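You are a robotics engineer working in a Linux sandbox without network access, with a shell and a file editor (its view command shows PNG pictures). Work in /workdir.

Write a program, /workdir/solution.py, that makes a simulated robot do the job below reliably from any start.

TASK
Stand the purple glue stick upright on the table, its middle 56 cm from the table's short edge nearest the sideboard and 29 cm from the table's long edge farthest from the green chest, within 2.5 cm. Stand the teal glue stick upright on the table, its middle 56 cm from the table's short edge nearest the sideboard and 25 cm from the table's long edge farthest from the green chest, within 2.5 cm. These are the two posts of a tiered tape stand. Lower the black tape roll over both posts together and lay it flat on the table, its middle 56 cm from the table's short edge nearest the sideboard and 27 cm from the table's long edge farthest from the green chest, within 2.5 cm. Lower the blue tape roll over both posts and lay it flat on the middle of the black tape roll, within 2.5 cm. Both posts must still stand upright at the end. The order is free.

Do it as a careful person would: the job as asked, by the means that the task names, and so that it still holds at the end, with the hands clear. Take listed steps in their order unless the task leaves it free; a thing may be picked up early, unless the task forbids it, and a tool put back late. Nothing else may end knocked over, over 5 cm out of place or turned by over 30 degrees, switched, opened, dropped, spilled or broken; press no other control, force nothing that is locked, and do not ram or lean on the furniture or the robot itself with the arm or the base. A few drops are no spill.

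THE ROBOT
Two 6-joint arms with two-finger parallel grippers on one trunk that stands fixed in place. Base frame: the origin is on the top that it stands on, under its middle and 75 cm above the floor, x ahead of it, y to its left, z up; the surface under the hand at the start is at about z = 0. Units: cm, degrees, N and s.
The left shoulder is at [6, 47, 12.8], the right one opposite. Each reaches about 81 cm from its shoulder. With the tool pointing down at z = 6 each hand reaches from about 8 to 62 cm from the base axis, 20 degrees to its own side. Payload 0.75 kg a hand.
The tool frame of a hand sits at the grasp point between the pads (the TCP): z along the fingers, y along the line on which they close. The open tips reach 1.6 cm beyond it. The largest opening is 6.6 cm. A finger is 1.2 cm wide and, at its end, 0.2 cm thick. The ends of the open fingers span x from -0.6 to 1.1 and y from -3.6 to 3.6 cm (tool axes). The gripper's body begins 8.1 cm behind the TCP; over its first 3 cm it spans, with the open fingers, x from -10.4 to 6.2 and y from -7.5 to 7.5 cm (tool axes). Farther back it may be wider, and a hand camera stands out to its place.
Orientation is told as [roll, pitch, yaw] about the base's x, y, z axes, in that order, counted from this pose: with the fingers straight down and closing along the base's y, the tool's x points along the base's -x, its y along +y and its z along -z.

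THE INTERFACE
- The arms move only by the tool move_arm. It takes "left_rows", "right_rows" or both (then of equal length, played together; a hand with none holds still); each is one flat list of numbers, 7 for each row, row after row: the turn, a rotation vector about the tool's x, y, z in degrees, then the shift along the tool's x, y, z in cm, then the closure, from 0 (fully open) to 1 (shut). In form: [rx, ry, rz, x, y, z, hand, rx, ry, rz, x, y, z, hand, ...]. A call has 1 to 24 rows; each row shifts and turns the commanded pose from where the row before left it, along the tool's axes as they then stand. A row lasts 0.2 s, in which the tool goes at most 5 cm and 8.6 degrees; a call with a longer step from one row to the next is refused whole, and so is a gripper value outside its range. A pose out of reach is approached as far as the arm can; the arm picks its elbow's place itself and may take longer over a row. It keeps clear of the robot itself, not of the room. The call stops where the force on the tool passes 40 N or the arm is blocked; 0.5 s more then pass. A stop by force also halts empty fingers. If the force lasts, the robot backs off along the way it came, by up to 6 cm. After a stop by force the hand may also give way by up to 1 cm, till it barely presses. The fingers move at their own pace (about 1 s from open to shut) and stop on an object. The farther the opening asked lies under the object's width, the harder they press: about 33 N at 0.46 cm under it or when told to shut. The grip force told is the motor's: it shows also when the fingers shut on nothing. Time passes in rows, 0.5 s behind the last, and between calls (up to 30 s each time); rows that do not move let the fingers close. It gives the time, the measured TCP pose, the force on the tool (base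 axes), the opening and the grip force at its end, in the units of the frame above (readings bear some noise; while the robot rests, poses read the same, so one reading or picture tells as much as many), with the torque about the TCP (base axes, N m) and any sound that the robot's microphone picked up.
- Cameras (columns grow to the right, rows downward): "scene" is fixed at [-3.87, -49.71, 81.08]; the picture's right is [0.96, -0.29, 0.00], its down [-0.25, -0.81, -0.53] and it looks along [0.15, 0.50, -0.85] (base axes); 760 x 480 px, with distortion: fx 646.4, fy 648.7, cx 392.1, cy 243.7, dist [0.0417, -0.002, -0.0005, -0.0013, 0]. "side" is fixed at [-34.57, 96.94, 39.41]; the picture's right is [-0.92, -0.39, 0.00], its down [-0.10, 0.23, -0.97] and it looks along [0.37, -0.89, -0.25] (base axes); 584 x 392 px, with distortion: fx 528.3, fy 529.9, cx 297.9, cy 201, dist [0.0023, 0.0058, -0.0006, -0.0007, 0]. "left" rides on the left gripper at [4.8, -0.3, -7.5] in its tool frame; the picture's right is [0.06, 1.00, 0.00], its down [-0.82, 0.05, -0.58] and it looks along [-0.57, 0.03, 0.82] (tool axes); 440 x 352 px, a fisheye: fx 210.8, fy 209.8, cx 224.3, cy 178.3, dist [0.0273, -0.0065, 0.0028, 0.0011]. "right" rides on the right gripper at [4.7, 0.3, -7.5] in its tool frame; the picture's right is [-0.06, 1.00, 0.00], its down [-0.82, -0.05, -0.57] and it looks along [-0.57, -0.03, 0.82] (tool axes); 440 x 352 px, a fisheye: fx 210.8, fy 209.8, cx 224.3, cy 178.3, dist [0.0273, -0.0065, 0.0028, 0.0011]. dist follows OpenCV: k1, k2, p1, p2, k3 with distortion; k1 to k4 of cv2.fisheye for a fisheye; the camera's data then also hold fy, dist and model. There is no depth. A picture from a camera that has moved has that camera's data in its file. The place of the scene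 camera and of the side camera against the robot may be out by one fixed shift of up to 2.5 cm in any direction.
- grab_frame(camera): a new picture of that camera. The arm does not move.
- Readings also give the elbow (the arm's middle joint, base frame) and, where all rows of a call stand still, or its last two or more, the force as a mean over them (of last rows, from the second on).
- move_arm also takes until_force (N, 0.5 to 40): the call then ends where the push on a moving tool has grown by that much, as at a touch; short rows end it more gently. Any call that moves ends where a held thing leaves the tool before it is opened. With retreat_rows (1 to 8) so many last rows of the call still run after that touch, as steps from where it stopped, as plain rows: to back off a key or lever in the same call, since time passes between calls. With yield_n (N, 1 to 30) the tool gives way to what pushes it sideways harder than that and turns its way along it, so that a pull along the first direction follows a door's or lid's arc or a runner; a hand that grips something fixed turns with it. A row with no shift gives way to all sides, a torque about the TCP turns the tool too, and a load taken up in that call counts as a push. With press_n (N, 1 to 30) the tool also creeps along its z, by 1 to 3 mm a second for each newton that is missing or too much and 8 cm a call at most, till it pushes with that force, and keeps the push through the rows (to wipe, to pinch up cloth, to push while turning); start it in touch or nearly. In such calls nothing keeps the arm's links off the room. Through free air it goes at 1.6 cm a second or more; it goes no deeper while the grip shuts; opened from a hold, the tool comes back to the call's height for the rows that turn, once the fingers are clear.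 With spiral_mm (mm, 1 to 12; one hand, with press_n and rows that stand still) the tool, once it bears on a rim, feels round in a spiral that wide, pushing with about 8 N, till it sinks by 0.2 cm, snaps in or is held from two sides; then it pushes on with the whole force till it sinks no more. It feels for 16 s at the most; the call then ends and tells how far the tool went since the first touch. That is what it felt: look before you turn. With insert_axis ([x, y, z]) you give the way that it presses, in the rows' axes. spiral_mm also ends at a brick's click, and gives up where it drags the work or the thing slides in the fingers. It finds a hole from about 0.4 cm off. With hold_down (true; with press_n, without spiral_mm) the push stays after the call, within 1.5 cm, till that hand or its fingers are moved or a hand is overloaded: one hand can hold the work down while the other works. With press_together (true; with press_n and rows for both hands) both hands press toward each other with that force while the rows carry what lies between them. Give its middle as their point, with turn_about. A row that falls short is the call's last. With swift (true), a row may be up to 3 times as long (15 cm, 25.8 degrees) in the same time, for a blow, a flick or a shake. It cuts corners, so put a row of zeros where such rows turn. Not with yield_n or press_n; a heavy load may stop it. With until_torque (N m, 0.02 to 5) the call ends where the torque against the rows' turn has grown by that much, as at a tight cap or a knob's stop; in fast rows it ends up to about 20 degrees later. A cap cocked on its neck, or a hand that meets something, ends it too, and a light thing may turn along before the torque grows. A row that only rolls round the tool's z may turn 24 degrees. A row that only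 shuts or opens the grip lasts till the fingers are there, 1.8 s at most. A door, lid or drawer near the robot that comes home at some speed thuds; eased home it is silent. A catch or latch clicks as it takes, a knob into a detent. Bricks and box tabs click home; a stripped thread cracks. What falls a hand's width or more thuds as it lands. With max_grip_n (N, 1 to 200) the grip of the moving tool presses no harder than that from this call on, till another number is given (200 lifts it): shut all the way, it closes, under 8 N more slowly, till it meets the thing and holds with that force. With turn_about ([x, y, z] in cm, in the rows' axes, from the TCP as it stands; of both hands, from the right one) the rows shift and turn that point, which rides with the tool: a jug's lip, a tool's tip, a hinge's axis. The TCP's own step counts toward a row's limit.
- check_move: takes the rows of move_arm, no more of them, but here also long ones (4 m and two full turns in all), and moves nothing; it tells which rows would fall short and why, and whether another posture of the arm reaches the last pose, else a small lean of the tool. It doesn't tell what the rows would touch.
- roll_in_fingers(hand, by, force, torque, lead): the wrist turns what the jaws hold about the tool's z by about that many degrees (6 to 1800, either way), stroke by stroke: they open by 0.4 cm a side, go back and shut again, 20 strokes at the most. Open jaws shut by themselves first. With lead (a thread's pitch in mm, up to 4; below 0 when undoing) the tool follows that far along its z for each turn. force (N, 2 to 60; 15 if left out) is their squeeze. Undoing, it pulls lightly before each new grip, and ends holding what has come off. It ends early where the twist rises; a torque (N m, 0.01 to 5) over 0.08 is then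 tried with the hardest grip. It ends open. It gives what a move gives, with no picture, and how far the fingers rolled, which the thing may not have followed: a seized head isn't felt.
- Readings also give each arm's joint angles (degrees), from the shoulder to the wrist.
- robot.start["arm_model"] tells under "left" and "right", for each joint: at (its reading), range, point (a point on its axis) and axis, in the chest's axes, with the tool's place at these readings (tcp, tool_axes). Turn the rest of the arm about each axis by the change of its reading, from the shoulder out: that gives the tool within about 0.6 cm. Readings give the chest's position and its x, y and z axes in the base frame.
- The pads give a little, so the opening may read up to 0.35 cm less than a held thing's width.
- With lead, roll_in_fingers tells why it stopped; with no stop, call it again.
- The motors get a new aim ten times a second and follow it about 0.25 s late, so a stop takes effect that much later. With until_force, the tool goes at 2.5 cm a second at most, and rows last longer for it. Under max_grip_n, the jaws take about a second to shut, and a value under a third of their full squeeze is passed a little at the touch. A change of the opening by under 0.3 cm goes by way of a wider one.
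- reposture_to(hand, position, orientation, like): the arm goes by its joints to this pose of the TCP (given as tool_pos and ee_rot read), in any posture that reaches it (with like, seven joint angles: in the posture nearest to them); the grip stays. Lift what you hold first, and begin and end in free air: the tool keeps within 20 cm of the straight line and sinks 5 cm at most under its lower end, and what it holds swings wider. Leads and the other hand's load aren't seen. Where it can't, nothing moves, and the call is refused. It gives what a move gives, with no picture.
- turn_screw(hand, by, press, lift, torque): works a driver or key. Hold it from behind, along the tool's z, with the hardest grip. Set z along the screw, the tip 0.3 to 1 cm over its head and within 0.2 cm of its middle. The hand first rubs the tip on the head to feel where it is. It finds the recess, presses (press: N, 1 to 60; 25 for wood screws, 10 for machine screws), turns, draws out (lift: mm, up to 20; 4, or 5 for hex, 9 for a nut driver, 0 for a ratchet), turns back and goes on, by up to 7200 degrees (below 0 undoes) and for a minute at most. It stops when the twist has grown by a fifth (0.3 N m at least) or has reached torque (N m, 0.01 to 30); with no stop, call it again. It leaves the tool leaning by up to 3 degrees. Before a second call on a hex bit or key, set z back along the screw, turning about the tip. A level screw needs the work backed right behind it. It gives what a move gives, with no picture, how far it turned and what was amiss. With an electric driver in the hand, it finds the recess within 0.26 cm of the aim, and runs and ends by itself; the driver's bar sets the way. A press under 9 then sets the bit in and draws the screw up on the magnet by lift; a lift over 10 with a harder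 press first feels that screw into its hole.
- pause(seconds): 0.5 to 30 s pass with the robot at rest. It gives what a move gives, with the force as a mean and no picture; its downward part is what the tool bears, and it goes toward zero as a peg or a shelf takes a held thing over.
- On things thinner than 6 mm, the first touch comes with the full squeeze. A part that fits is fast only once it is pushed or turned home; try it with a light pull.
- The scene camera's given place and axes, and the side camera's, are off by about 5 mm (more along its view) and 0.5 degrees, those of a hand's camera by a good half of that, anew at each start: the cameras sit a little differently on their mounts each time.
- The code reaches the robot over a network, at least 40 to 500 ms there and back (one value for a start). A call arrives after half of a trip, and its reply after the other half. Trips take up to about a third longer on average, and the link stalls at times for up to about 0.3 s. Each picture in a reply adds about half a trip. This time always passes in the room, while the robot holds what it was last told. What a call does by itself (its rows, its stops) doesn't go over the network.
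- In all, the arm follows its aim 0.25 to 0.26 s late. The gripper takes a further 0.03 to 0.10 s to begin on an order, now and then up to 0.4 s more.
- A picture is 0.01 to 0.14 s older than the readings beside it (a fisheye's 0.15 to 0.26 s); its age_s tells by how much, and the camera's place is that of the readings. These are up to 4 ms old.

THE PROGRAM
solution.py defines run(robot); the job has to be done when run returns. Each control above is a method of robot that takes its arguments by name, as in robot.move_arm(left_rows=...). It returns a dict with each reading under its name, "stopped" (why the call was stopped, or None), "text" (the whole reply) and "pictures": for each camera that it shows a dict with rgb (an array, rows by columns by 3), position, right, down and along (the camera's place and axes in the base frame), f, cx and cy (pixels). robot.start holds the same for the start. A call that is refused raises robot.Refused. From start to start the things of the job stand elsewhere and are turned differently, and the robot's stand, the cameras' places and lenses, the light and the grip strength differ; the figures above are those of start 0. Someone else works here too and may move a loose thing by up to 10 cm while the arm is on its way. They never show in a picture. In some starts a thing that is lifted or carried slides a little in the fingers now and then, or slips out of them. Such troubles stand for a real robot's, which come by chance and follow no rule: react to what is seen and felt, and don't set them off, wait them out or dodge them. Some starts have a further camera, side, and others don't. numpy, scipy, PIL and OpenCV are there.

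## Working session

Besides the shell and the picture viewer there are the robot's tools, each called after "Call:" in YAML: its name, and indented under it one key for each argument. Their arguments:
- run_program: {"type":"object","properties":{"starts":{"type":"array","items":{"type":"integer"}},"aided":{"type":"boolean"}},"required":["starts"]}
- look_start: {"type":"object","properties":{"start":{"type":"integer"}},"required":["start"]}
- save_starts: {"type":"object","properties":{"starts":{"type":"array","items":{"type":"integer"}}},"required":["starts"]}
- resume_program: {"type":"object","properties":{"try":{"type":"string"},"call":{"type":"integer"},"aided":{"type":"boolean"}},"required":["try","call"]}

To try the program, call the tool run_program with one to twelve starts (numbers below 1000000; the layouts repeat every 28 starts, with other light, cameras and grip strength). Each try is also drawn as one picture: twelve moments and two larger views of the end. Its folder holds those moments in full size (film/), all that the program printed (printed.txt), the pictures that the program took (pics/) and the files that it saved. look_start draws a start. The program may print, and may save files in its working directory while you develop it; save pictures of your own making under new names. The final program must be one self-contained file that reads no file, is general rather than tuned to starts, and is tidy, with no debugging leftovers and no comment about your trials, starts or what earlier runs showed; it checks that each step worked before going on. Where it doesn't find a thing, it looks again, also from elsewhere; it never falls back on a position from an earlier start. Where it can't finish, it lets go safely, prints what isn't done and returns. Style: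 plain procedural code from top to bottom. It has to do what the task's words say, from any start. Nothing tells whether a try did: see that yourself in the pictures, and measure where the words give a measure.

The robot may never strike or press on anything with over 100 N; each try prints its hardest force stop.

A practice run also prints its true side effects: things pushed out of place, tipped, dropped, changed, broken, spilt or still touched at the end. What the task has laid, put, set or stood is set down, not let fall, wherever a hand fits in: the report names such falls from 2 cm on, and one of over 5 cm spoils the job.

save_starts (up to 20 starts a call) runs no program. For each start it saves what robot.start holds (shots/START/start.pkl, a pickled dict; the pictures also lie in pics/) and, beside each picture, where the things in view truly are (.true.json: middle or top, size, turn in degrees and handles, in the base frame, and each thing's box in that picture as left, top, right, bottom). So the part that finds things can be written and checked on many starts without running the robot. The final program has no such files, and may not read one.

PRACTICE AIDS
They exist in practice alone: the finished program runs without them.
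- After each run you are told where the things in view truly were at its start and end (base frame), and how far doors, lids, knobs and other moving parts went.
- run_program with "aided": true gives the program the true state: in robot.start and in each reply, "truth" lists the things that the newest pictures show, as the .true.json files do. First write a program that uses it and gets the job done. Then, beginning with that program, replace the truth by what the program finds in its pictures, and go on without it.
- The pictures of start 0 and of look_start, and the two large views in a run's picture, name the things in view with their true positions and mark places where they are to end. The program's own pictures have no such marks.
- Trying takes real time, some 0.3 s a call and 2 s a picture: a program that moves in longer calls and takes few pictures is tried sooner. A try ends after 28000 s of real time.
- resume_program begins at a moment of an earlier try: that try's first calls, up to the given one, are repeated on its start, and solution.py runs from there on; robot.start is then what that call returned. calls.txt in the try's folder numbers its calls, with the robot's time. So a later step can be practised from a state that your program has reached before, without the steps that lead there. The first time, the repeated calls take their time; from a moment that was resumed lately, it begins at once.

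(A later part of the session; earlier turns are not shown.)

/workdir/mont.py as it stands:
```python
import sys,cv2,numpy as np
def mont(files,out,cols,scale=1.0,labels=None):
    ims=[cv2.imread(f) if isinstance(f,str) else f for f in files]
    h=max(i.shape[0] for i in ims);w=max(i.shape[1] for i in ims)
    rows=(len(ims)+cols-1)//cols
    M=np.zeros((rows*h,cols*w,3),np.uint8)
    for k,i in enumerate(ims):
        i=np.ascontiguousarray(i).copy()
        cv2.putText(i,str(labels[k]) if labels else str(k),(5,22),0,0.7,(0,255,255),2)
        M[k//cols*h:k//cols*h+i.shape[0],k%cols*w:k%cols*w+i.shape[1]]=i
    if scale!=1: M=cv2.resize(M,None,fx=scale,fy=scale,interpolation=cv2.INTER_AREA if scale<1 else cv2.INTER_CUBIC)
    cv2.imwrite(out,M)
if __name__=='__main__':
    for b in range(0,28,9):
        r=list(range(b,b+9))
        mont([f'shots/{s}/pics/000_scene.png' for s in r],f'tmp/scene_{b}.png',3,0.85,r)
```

View /workdir/tmp/a.png

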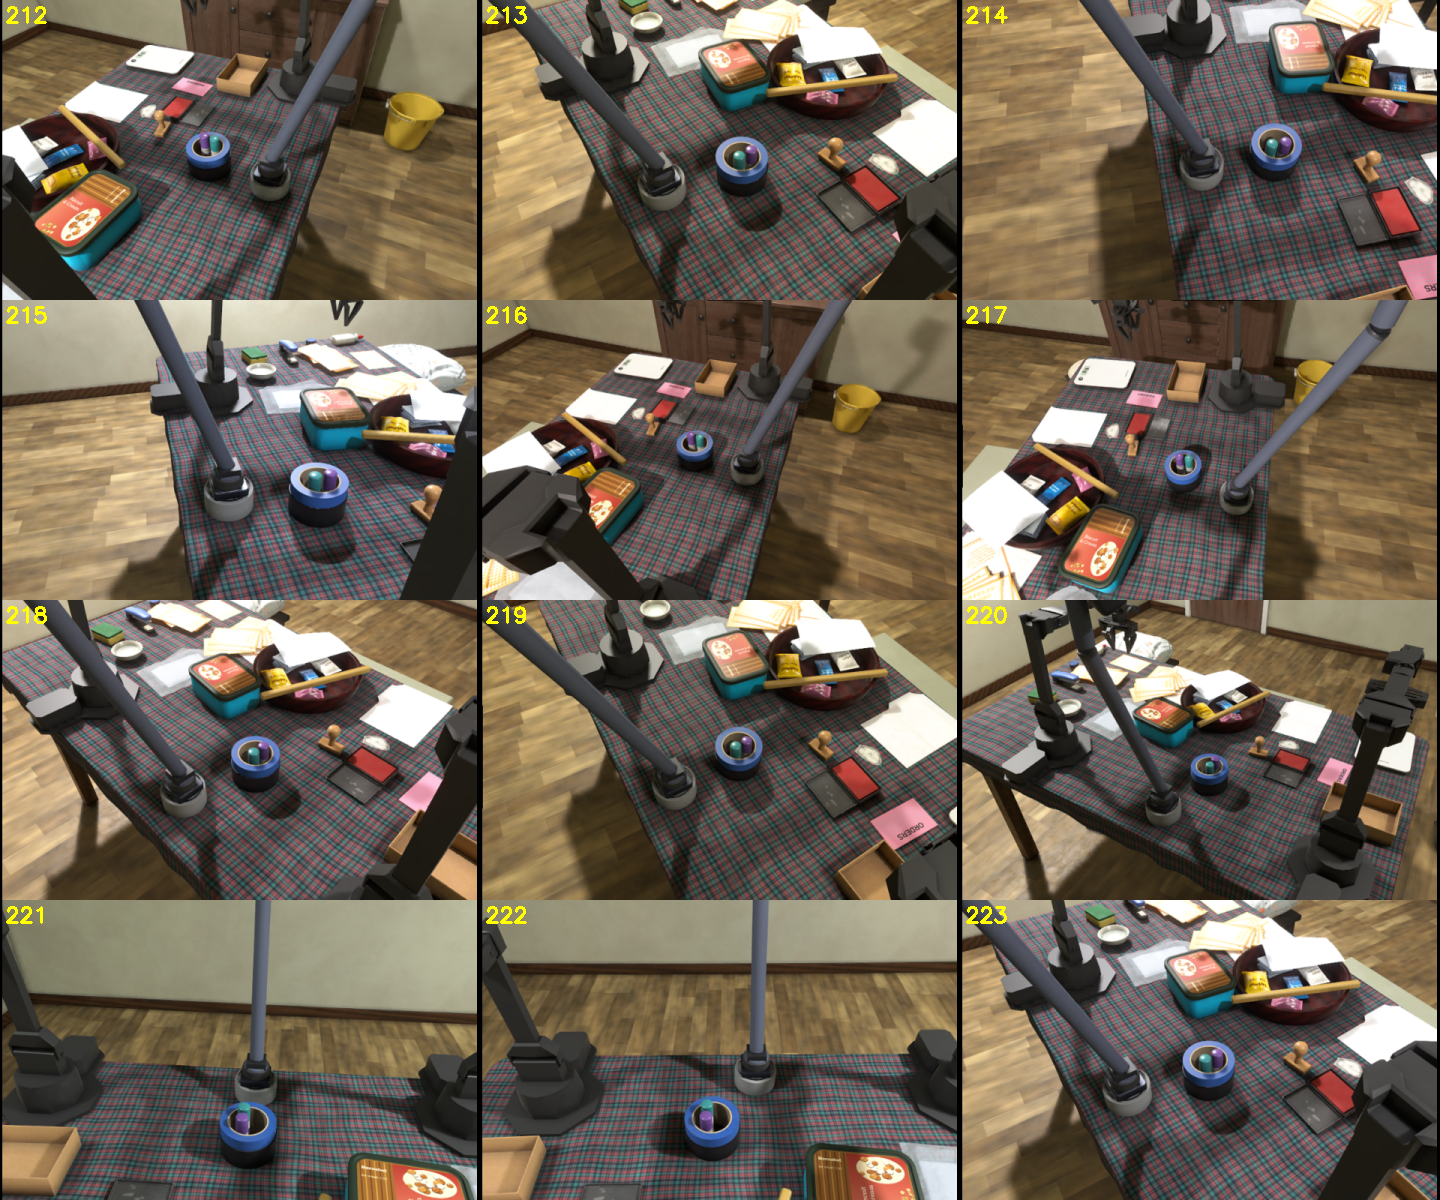

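Call:
run_program:
  starts: [224,226,229,232,236,238]

```text
start 224: the program ran to its end; ended at 506 s after 316 calls; force stops 0; side effects: none; picture: runs/024_start224/film.png
truly, at the start (base frame, cm): glue stick middle [27.4, -10.5, 4.9], turned -53.0 degrees; work table top [32.6, 14.2, 0.0], turned 90.0 degrees; glue stick middle [17.5, 2.4, 4.9], turned 29.0 degrees; duct tape middle [12.7, -27.5, 2.4], turned -147.0 degrees; masking tape middle [2.7, 17.8, 1.3], turned -69.0 degrees; wooden stick middle [48.8, 2.1, 7.0], turned 158.0 degrees; fruit bread pack middle [46.9, 2.7, 3.0], turned -135.0 degrees; rubber stamp middle [37.0, -13.0, 3.9], turned 100.0 degrees; tub lid middle [32.0, 21.8, 7.4], turned 83.0 degrees; cake pack middle [46.1, 14.7, 3.1], turned 150.0 degrees; ice cream tub middle [32.0, 21.8, 3.8], turned 83.0 degrees; wooden bowl middle [54.0, 9.8, 3.1], turned 90.0 degrees; wafer pack middle [54.8, 8.0, 2.0], turned 155.0 degrees; drink sachet middle [55.9, 18.6, 4.8], turned 89.0 degrees; drink sachet middle [56.0, 18.8, 3.9], turned 86.0 degrees; drink sachet middle [56.1, 18.6, 3.1], turned 92.0 degrees
truly, at the end (base frame, cm): glue stick middle [18.5, -6.4, 4.9], turned -53.0 degrees; work table top [32.6, 14.2, 0.0], turned 90.0 degrees; glue stick middle [15.5, -6.3, 4.9], turned 29.0 degrees; duct tape middle [17.1, -5.1, 2.4], turned -146.0 degrees; masking tape middle [16.9, -5.1, 6.1], turned -45.0 degrees; pressed-flat bag blank middle [50.5, 41.1, 1.2], its own corners [[60.0, 39.7, 1.7], [47.6, 50.3, 1.0], [40.9, 42.4, 0.5], [53.3, 31.9, 1.1]], 100% lying open; pressed-flat bag blank middle [52.6, 40.8, 1.5], its own corners [[61.8, 37.9, 1.9], [51.3, 50.4, 1.5], [43.5, 43.8, 0.9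], [53.9, 31.3, 1.4]], 100% lying open; top blank of the fanned pile middle [54.8, 42.6, 1.9], its own corners [[62.3, 37.5, 2.1], [53.8, 49.8, 1.9], [54.2, 51.8, 2.0], [63.4, 38.3, 2.2]], 52% lying open; pressed-flat bag blank middle [55.2, 42.3, 1.8], its own corners [[64.3, 38.9, 2.0], [54.5, 51.9, 1.8], [46.2, 45.7, 1.3], [56.0, 32.7, 1.6]], 100% lying open; index card middle [41.0, -38.0, 0.1], turned 178.0 degrees; pressed-flat bag blank middle [55.4, 40.9, 1.6], its own corners [[64.6, 38.1, 1.8], [54.0, 50.4, 1.6], [46.2, 43.7, 1.0], [56.8, 31.3, 1.3]], 100% lying open; plain paper slip middle [32.8, 41.6, 0.1], its own corners [[39.0, 34.8, 0.1], [41.1, 45.6, 0.1], [26.6, 48.4, 0.1], [24.5, 37.6, 0.1]], 100% lying open; clear plastic bag middle [31.7, 41.4, 0.8], its own corners [[38.5, 31.2, 0.0], [40.5, 50.2, 0.0], [20.0, 50.7, 0.2], [18.3, 34.5, 0.2]], 100% lying open; pressed-flat bag blank middle [57.2, 40.8, 1.3], its own corners [[66.7, 39.1, 1.4], [54.8, 50.1, 1.4], [47.8, 42.6, 0.8], [59.7, 31.5, 1.0]], 100% lying open; plain paper slip middle [31.7, 41.8, 0.1], its own corners [[38.3, 35.3, 0.1], [39.8, 46.2, 0.1], [25.1, 48.3, 0.1], [23.6, 37.4, 0.1]], 100% lying open; plain paper slip middle [30.6, 42.0, 0.0], its own corners [[37.5, 35.9, 0.0], [38.4, 46.8, 0.1], [23.7, 48.1, 0.0], [22.7, 37.2, 0.0]], 100% lying open
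truly, parts that move: kitchen scale tare button slides from 0 (shut) to 2 (open) mm: -0 at the start, -0 to -0 on the way, -0 at the end
The tape stand is built.

start 226: the program ran to its end; ended at 387 s after 315 calls; force stops 0; side effects: none; picture: runs/024_start226/film.png
truly, at the start (base frame, cm): glue stick middle [21.6, -14.3, 4.9], turned -16.0 degrees; work table top [32.6, 14.2, 0.0], turned 90.0 degrees; glue stick middle [28.3, -9.7, 4.9], turned -134.0 degrees; duct tape middle [13.7, -27.5, 2.4], turned 65.0 degrees; masking tape middle [8.6, 14.9, 1.3], turned 172.0 degrees; wooden stick middle [48.8, 2.1, 7.0], turned 158.0 degrees; rubber stamp middle [37.0, -13.0, 3.9], turned 100.0 degrees; tub lid middle [32.0, 21.8, 7.4], turned 83.0 degrees; fruit bread pack middle [46.9, 2.7, 3.0], turned -135.0 degrees; cake pack middle [46.1, 14.7, 3.1], turned 150.0 degrees; ice cream tub middle [32.0, 21.8, 3.8], turned 83.0 degrees; wooden bowl middle [54.0, 9.8, 3.1], turned 90.0 degrees; wafer pack middle [54.8, 8.0, 2.0], turned 155.0 degrees; ink pad middle [35.0, -24.0, 0.8], turned 90.0 degrees; drink sachet middle [55.9, 18.6, 4.8], turned 89.0 degrees; drink sachet middle [56.0, 18.8, 3.9], turned 86.0 degrees
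truly, at the end (base frame, cm): glue stick middle [18.5, -6.8, 4.9], turned -16.0 degrees; work table top [32.6, 14.2, 0.0], turned 90.0 degrees; glue stick middle [15.6, -6.7, 4.9], turned -134.0 degrees; duct tape middle [17.1, -5.7, 2.4], turned 67.0 degrees; masking tape middle [17.0, -5.5, 6.1], turned 168.0 degrees; pressed-flat bag blank middle [50.5, 41.1, 1.2], its own corners [[60.0, 39.7, 1.7], [47.6, 50.3, 1.0], [40.9, 42.4, 0.5], [53.3, 31.9, 1.1]], 100% lying open; pressed-flat bag blank middle [52.6, 40.8, 1.5], its own corners [[61.8, 37.9, 1.9], [51.3, 50.4, 1.5], [43.5, 43.8, 0.9], [53.9, 31.3, 1.4]], 100% lying open; top blank of the fanned pile middle [54.8, 42.6, 1.9], its own corners [[62.3, 37.5, 2.1], [53.8, 49.8, 1.9], [54.2, 51.8, 2.0], [63.4, 38.3, 2.2]], 52% lying open; pressed-flat bag blank middle [55.2, 42.3, 1.8], its own corners [[64.3, 38.9, 2.0], [54.5, 51.9, 1.8], [46.2, 45.7, 1.3], [56.0, 32.7, 1.6]], 100% lying open; pressed-flat bag blank middle [55.4, 40.9, 1.6], its own corners [[64.6, 38.1, 1.8], [54.0, 50.4, 1.6], [46.2, 43.7, 1.0], [56.8, 31.3, 1.3]], 100% lying open; index card middle [41.0, -38.0, 0.1], turned 178.0 degrees; pressed-flat bag blank middle [57.2, 40.8, 1.3], its own corners [[66.7, 39.1, 1.4], [54.8, 50.1, 1.4], [47.8, 42.6, 0.8], [59.7, 31.5, 1.0]], 100% lying open; plain paper slip middle [32.8, 41.6, 0.1], its own corners [[39.0, 34.8, 0.1], [41.1, 45.6, 0.1], [26.6, 48.4, 0.1], [24.5, 37.6, 0.1]], 100% lying open; clear plastic bag middle [31.7, 41.4, 0.8], its own corners [[38.5, 31.2, 0.0], [40.5, 50.2, 0.0], [20.0, 50.7, 0.2], [18.3, 34.5, 0.2]], 100% lying open; pressed-flat bag blank middle [58.0, 39.4, 1.1], its own corners [[67.6, 38.7, 1.3], [54.5, 48.3, 1.2], [48.4, 40.0, 0.7], [61.5, 30.4, 0.8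]], 100% lying open; plain paper slip middle [31.7, 41.8, 0.1], its own corners [[38.3, 35.3, 0.1], [39.8, 46.2, 0.1], [25.1, 48.3, 0.1], [23.6, 37.4, 0.1]], 100% lying open
truly, parts that move: kitchen scale tare button slides from 0 (shut) to 2 (open) mm: -0 at the start, -0 to -0 on the way, -0 at the end
The tape stand is built.

start 229: the program ran to its end; ended at 419 s after 325 calls; force stops 0; side effects: none; picture: runs/024_start229/film.png
truly, at the start (base frame, cm): glue stick middle [21.5, -9.3, 4.9], turned -59.0 degrees; work table top [32.6, 19.2, 0.0], turned 90.0 degrees; glue stick middle [27.9, 1.9, 4.9], turned -9.0 degrees; duct tape middle [5.7, -16.5, 2.4], turned 20.0 degrees; masking tape middle [7.4, 15.0, 1.3], turned 68.0 degrees; tub lid middle [32.0, 26.8, 7.4], turned 83.0 degrees; wooden stick middle [48.8, 7.1, 7.0], turned 158.0 degrees; fruit bread pack middle [46.9, 7.7, 3.0], turned -135.0 degrees; cake pack middle [46.1, 19.7, 3.1], turned 150.0 degrees; ice cream tub middle [32.0, 26.8, 3.8], turned 83.0 degrees; rubber stamp middle [37.0, -8.0, 3.9], turned 100.0 degrees; ink pad middle [35.0, -19.0, 0.8], turned 90.0 degrees; wooden bowl middle [54.0, 14.8, 3.1], turned 90.0 degrees; wafer pack middle [54.8, 13.0, 2.0], turned 155.0 degrees; drink sachet middle [55.9, 23.6, 4.8], turned 89.0 degrees; drink sachet middle [56.0, 23.8, 3.9], turned 86.0 degrees
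truly, at the end (base frame, cm): glue stick middle [18.5, -1.9, 4.9], turned -45.0 degrees; work table top [32.6, 19.2, 0.0], turned 90.0 degrees; glue stick middle [15.6, -1.9, 4.9], turned -9.0 degrees; duct tape middle [17.0, -0.9, 2.4], turned 67.0 degrees; masking tape middle [17.1, -0.9, 6.1], turned 72.0 degrees; pressed-flat bag blank middle [50.4, 46.1, 1.2], its own corners [[60.0, 44.8, 1.7], [47.6, 55.3, 1.0], [40.9, 47.5, 0.5], [53.3, 36.9, 1.1]], 100% lying open; pressed-flat bag blank middle [52.6, 45.8, 1.5], its own corners [[61.8, 42.9, 1.9], [51.3, 55.4, 1.5], [43.5, 48.8, 0.9], [53.9, 36.3, 1.4]], 100% lying open; top blank of the fanned pile middle [54.8, 47.6, 1.9], its own corners [[62.2, 42.6, 2.1], [53.7, 54.8, 1.9], [54.2, 56.8, 2.0], [63.4, 43.4, 2.2]], 52% lying open; pressed-flat bag blank middle [55.2, 47.3, 1.8], its own corners [[64.2, 43.9, 2.0], [54.4, 56.9, 1.8], [46.2, 50.7, 1.3], [56.0, 37.7, 1.6]], 100% lying open; pressed-flat bag blank middle [55.4, 45.9, 1.6], its own corners [[64.6, 43.1, 1.8], [54.0, 55.4, 1.6], [46.2, 48.7, 1.0], [56.8, 36.4, 1.3]], 100% lying open; clear plastic bag middle [31.7, 46.4, 0.8], its own corners [[38.5, 36.3, 0.0], [40.5, 55.2, 0.0], [19.9, 55.8, 0.2], [18.2, 39.5, 0.2]], 100% lying open; plain paper slip middle [32.8, 46.6, 0.1], its own corners [[39.0, 39.8, 0.1], [41.1, 50.6, 0.1], [26.6, 53.4, 0.1], [24.5, 42.6, 0.1]], 100% lying open; pressed-flat bag blank middle [57.2, 45.9, 1.3], its own corners [[66.7, 44.1, 1.4], [54.7, 55.2, 1.4], [47.8, 47.6, 0.8], [59.7, 36.5, 1.0]], 100% lying open; plain paper slip middle [31.7, 46.8, 0.1], its own corners [[38.2, 40.3, 0.1], [39.8, 51.2, 0.1], [25.1, 53.3, 0.1], [23.6, 42.4, 0.1]], 100% lying open; pressed-flat bag blank middle [58.0, 44.4, 1.1],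 its own corners [[67.6, 43.7, 1.3], [54.5, 53.4, 1.2], [48.4, 45.1, 0.7], [61.5, 35.4, 0.8]], 100% lying open; plain paper slip middle [30.6, 47.0, 0.0], its own corners [[37.5, 40.9, 0.0], [38.4, 51.8, 0.1], [23.7, 53.1, 0.0], [22.7, 42.2, 0.0]], 100% lying open
truly, parts that move: kitchen scale tare button slides from 0 (shut) to 2 (open) mm: -0 at the start, -0 to -0 on the way, -0 at the end
The tape stand is built.

start 232: the program ran to its end; ended at 514 s after 379 calls; force stops 0; side effects: none; picture: runs/024_start232/film.png
truly, at the start (base frame, cm): glue stick middle [28.5, -5.9, 4.9], turned -53.0 degrees; work table top [32.6, 19.2, 0.0], turned 90.0 degrees; glue stick middle [13.8, 8.8, 4.9], turned 154.0 degrees; duct tape middle [1.6, -19.9, 2.4], turned -166.0 degrees; masking tape middle [14.3, 28.2, 1.3], turned 53.0 degrees; tub lid middle [32.0, 26.8, 7.4], turned 83.0 degrees; cake pack middle [46.1, 19.7, 3.1], turned 150.0 degrees; wooden stick middle [48.8, 7.1, 7.0], turned 158.0 degrees; fruit bread pack middle [46.9, 7.7, 3.0], turned -135.0 degrees; ice cream tub middle [32.0, 26.8, 3.8], turned 83.0 degrees; wooden bowl middle [54.0, 14.8, 3.1], turned 90.0 degrees; drink sachet middle [55.9, 23.6, 4.8], turned 89.0 degrees; wafer pack middle [54.8, 13.0, 2.0], turned 155.0 degrees; drink sachet middle [56.0, 23.8, 3.9], turned 86.0 degrees; drink sachet middle [56.1, 23.6, 3.1], turned 92.0 degrees; rubber stamp middle [37.0, -8.0, 3.9], turned 100.0 degrees
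truly, at the end (base frame, cm): glue stick middle [18.6, -1.7, 4.9], turned -53.0 degrees; work table top [32.6, 19.2, 0.0], turned 90.0 degrees; glue stick middle [15.7, -1.6, 4.9], turned -161.0 degrees; duct tape middle [17.4, -0.5, 2.4], turned -164.0 degrees; masking tape middle [17.1, -0.5, 6.1], turned 80.0 degrees; pressed-flat bag blank middle [50.4, 46.1, 1.2], its own corners [[60.0, 44.8, 1.7], [47.6, 55.3, 1.0], [40.9, 47.5, 0.5], [53.3, 36.9, 1.1]], 100% lying open; pressed-flat bag blank middle [52.6, 45.8, 1.5], its own corners [[61.8, 42.9, 1.9], [51.3, 55.4, 1.5], [43.5, 48.8, 0.9], [53.9, 36.3, 1.4]], 100% lying open; top blank of the fanned pile middle [54.8, 47.6, 1.9], its own corners [[62.2, 42.6, 2.1], [53.7, 54.8, 1.9], [54.2, 56.8, 2.0], [63.4, 43.4, 2.2]], 52% lying open; pressed-flat bag blank middle [55.2, 47.3, 1.8], its own corners [[64.2, 43.9, 2.0], [54.4, 56.9, 1.8], [46.2, 50.7, 1.3], [56.0, 37.7, 1.6]], 100% lying open; pressed-flat bag blank middle [55.4, 45.9, 1.6], its own corners [[64.6, 43.1, 1.8], [54.0, 55.4, 1.6], [46.2, 48.7, 1.0], [56.8, 36.4, 1.3]], 100% lying open; clear plastic bag middle [31.7, 46.4, 0.8], its own corners [[38.5, 36.3, 0.0], [40.5, 55.2, 0.0], [19.9, 55.8, 0.2], [18.2, 39.5, 0.2]], 100% lying open; plain paper slip middle [32.8, 46.6, 0.1], its own corners [[39.0, 39.8, 0.1], [41.1, 50.6, 0.1], [26.6, 53.4, 0.1], [24.5, 42.6, 0.1]], 100% lying open; plain paper slip middle [31.7, 46.8, 0.1], its own corners [[38.2, 40.3, 0.1], [39.8, 51.2, 0.1], [25.1, 53.3, 0.1], [23.6, 42.4, 0.1]], 100% lying open; pressed-flat bag blank middle [57.2, 45.9, 1.3], its own corners [[66.7, 44.1, 1.4], [54.7, 55.2, 1.4], [47.8, 47.6, 0.8], [59.7, 36.5, 1.0]], 100% lying open; plain paper slip middle [30.6, 47.0, 0.0], its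 own corners [[37.5, 40.9, 0.0], [38.4, 51.8, 0.1], [23.7, 53.1, 0.0], [22.7, 42.2, 0.0]], 100% lying open; index card middle [41.0, -33.0, 0.1], turned 178.0 degrees
truly, parts that move: kitchen scale tare button slides from 0 (shut) to 2 (open) mm: -0 at the start, -0 to -0 on the way, -0 at the end
Looking again: the black tape roll isn't where it was
The tape stand is built.

start 236: the program ran to its end; ended at 422 s after 320 calls; force stops 0; side effects: none; picture: runs/024_start236/film.png
truly, at the start (base frame, cm): glue stick middle [28.8, -12.8, 4.9], turned 120.0 degrees; work table top [32.6, 14.2, 0.0], turned 90.0 degrees; glue stick middle [23.0, -5.4, 4.9], turned 176.0 degrees; duct tape middle [4.3, -21.9, 2.4], turned -131.0 degrees; masking tape middle [8.6, 15.1, 1.3], turned 147.0 degrees; rubber stamp middle [37.0, -13.0, 3.9], turned 100.0 degrees; wooden stick middle [48.8, 2.1, 7.0], turned 158.0 degrees; fruit bread pack middle [46.9, 2.7, 3.0], turned -135.0 degrees; tub lid middle [32.0, 21.8, 7.4], turned 83.0 degrees; ice cream tub middle [32.0, 21.8, 3.8], turned 83.0 degrees; cake pack middle [46.1, 14.7, 3.1], turned 150.0 degrees; ink pad middle [35.0, -24.0, 0.8], turned 90.0 degrees; wooden bowl middle [54.0, 9.8, 3.1], turned 90.0 degrees; index card middle [41.0, -38.0, 0.1], turned 178.0 degrees; wafer pack middle [54.8, 8.0, 2.0], turned 155.0 degrees; packing box middle [26.0, -49.0, 2.5], turned 92.0 degrees
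truly, at the end (base frame, cm): glue stick middle [18.5, -6.6, 4.9], turned 120.0 degrees; work table top [32.6, 14.2, 0.0], turned 90.0 degrees; glue stick middle [15.4, -6.5, 4.9], turned 160.0 degrees; duct tape middle [17.0, -5.5, 2.4], turned -131.0 degrees; masking tape middle [17.0, -5.5, 6.1], turned 143.0 degrees; pressed-flat bag blank middle [50.5, 41.1, 1.2], its own corners [[60.0, 39.7, 1.7], [47.6, 50.3, 1.0], [40.9, 42.4, 0.5], [53.3, 31.9, 1.1]], 100% lying open; pressed-flat bag blank middle [52.6, 40.8, 1.5], its own corners [[61.8, 37.9, 1.9], [51.3, 50.4, 1.5], [43.5, 43.8, 0.9], [53.9, 31.3, 1.4]], 100% lying open; top blank of the fanned pile middle [54.8, 42.6, 1.9], its own corners [[62.3, 37.5, 2.1], [53.8, 49.8, 1.9], [54.2, 51.8, 2.0], [63.4, 38.3, 2.2]], 52% lying open; pressed-flat bag blank middle [55.2, 42.3, 1.8], its own corners [[64.3, 38.9, 2.0], [54.5, 51.9, 1.8], [46.2, 45.7, 1.3], [56.0, 32.7, 1.6]], 100% lying open; index card middle [41.0, -38.0, 0.1], turned 178.0 degrees; pressed-flat bag blank middle [55.4, 40.9, 1.6], its own corners [[64.6, 38.1, 1.8], [54.0, 50.4, 1.6], [46.2, 43.7, 1.0], [56.8, 31.3, 1.3]], 100% lying open; pressed-flat bag blank middle [56.0, 41.5, 1.4], its own corners [[65.5, 39.7, 1.6], [53.6, 50.8, 1.4], [46.6, 43.3, 0.8], [58.4, 32.2, 1.2]], 100% lying open; pressed-flat bag blank middle [57.2, 40.8, 1.3], its own corners [[66.7, 39.1, 1.4], [54.8, 50.1, 1.4], [47.8, 42.6, 0.8], [59.7, 31.5, 1.0]], 100% lying open; plain paper slip middle [32.8, 41.6, 0.1], its own corners [[39.0, 34.8, 0.1], [41.1, 45.6, 0.1], [26.6, 48.4, 0.1], [24.5, 37.6, 0.1]], 100% lying open; clear plastic bag middle [31.7, 41.4, 0.8], its own corners [[38.5, 31.2, 0.0], [40.5, 50.2, 0.0], [20.0, 50.7, 0.2], [18.3, 34.5, 0.2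]], 100% lying open; plain paper slip middle [31.7, 41.8, 0.1], its own corners [[38.3, 35.3, 0.1], [39.8, 46.2, 0.1], [25.1, 48.3, 0.1], [23.6, 37.4, 0.1]], 100% lying open
truly, parts that move: kitchen scale tare button slides from 0 (shut) to 2 (open) mm: -0 at the start, -0 to -0 on the way, -0 at the end
The tape stand is built.

start 238: the program ran to its end; ended at 423 s after 314 calls; force stops 0; side effects: none; picture: runs/024_start238/film.png
truly, at the start (base frame, cm): glue stick middle [18.7, -18.9, 4.9], turned 118.0 degrees; work table top [32.6, 9.2, 0.0], turned 90.0 degrees; glue stick middle [13.4, -0.4, 4.9], turned -110.0 degrees; duct tape middle [19.5, -34.3, 2.4], turned 79.0 degrees; masking tape middle [2.3, 14.0, 1.3], turned -110.0 degrees; tub lid middle [32.0, 16.8, 7.4], turned 83.0 degrees; wooden stick middle [48.8, -2.9, 7.0], turned 158.0 degrees; ice cream tub middle [32.0, 16.8, 3.8], turned 83.0 degrees; fruit bread pack middle [46.9, -2.3, 3.0], turned -135.0 degrees; rubber stamp middle [37.0, -18.0, 3.9], turned 100.0 degrees; cake pack middle [46.1, 9.7, 3.1], turned 150.0 degrees; packing box middle [26.0, -54.0, 2.5], turned 92.0 degrees; index card middle [41.0, -43.0, 0.1], turned 178.0 degrees; wooden bowl middle [54.0, 4.8, 3.1], turned 90.0 degrees; wafer pack middle [54.8, 3.0, 2.0], turned 155.0 degrees; ink pad middle [35.0, -29.0, 0.8], turned 90.0 degrees
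truly, at the end (base frame, cm): glue stick middle [18.6, -11.4, 4.9], turned 118.0 degrees; work table top [32.6, 9.2, 0.0], turned 90.0 degrees; glue stick middle [15.6, -11.4, 4.9], turned -110.0 degrees; duct tape middle [17.1, -10.3, 2.4], turned 77.0 degrees; masking tape middle [17.1, -10.4, 6.1], turned -100.0 degrees; index card middle [41.0, -43.0, 0.1], turned 178.0 degrees; top bag of the finished pile middle [49.8, 59.2, 2.1], its own corners [[56.4, 52.5, 1.8], [53.2, 68.5, 2.2], [43.1, 66.5, 2.2], [46.3, 50.5, 1.7]], 100% lying open; second bag of the finished pile middle [49.9, 59.8, 2.0], its own corners [[56.6, 53.2, 1.7], [53.3, 69.1, 2.1], [43.2, 67.0, 2.1], [46.5, 51.1, 1.6]], 100% lying open; pressed-flat bag blank middle [50.4, 36.1, 1.2], its own corners [[60.0, 34.8, 1.7], [47.6, 45.3, 1.0], [40.9, 37.5, 0.5], [53.3, 26.9, 1.1]], 100% lying open; top blank of the fanned pile middle [54.8, 37.6, 1.9], its own corners [[62.2, 32.6, 2.1], [53.7, 44.8, 1.9], [54.2, 46.8, 2.0], [63.4, 33.4, 2.2]], 52% lying open; pressed-flat bag blank middle [52.6, 35.8, 1.5], its own corners [[61.8, 32.9, 1.9], [51.3, 45.4, 1.5], [43.5, 38.8, 0.9], [53.9, 26.3, 1.4]], 100% lying open; pressed-flat bag blank middle [55.2, 37.3, 1.8], its own corners [[64.2, 33.9, 2.0], [54.4, 46.9, 1.8], [46.2, 40.7, 1.3], [56.0, 27.7, 1.6]], 100% lying open; pressed-flat bag blank middle [55.4, 35.9, 1.6], its own corners [[64.6, 33.1, 1.8], [54.0, 45.4, 1.6], [46.2, 38.7, 1.0], [56.8, 26.4, 1.3]], 100% lying open; pressed-flat bag blank middle [56.0, 36.5, 1.4], its own corners [[65.4, 34.7, 1.6], [53.6, 45.9, 1.4], [46.5, 38.4, 0.8], [58.4, 27.2, 1.2]], 100% lying open; pressed-flat waffle bag middle [49.9, 63.7, 1.9], its own corners [[57.1, 57.4, 1.9], [52.5, 73.0, 1.9], [42.6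, 70.1, 1.8], [47.3, 54.4, 1.8]], 100% lying open; plain paper slip middle [32.8, 36.6, 0.1], its own corners [[39.0, 29.8, 0.1], [41.1, 40.6, 0.1], [26.6, 43.4, 0.1], [24.5, 32.6, 0.1]], 100% lying open
truly, parts that move: kitchen scale tare button slides from 0 (shut) to 2 (open) mm: -0 at the start, -0 to -0 on the way, -0 at the end
The tape stand is built.
```

```bash
cd /workdir; cmp solution.py runs/024_start238/solution.py && cmp solution.py runs/022_start212/solution.py && echo same; python3 - <<'E'
import glob,cv2,os
from mont import mont
ims=[];lab=[]
def small(f): i=cv2.imread(f); return cv2.resize(i,(400,250),interpolation=cv2.INTER_AREA)
for d in sorted(glob.glob('runs/024_*')):
    ims.append(small(sorted(glob.glob(d+'/film/*.png'))[-1])); lab.append(d[-3:]+' end')
ims+=[ims[0]*0]*2; lab+=['','']
for d in ('runs/023_start218','runs/023_start221','runs/023_start223','runs/024_start232'):
    fs=sorted(glob.glob(d+'/pics/*_scene.png'),key=lambda f:int(os.path.basename(f).split('_')[0]))
    later=[f for f in fs if int(os.path.basename(f).split('_')[0])>100]
    ims+=[small(fs[2]),small(later[1])]; lab+=[d[-3:]+' before',d[-3:]+' after']
mont(ims,'tmp/a.png',4,1.0,lab)
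E
```

```text
same
```

View /workdir/tmp/a.png

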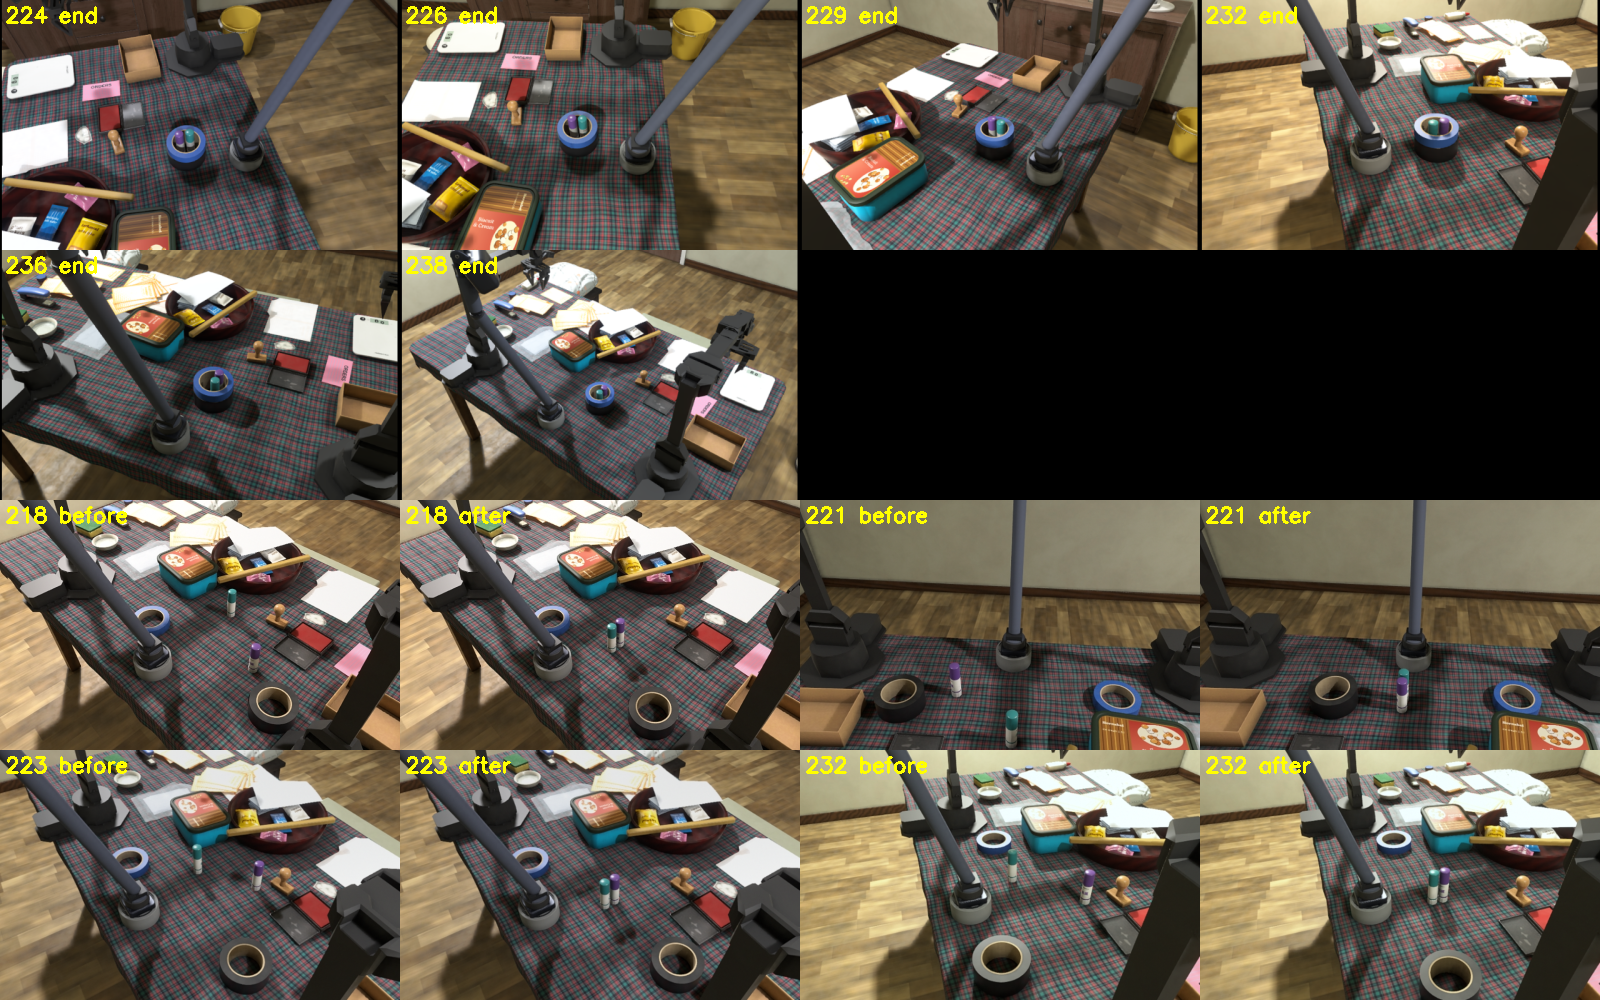

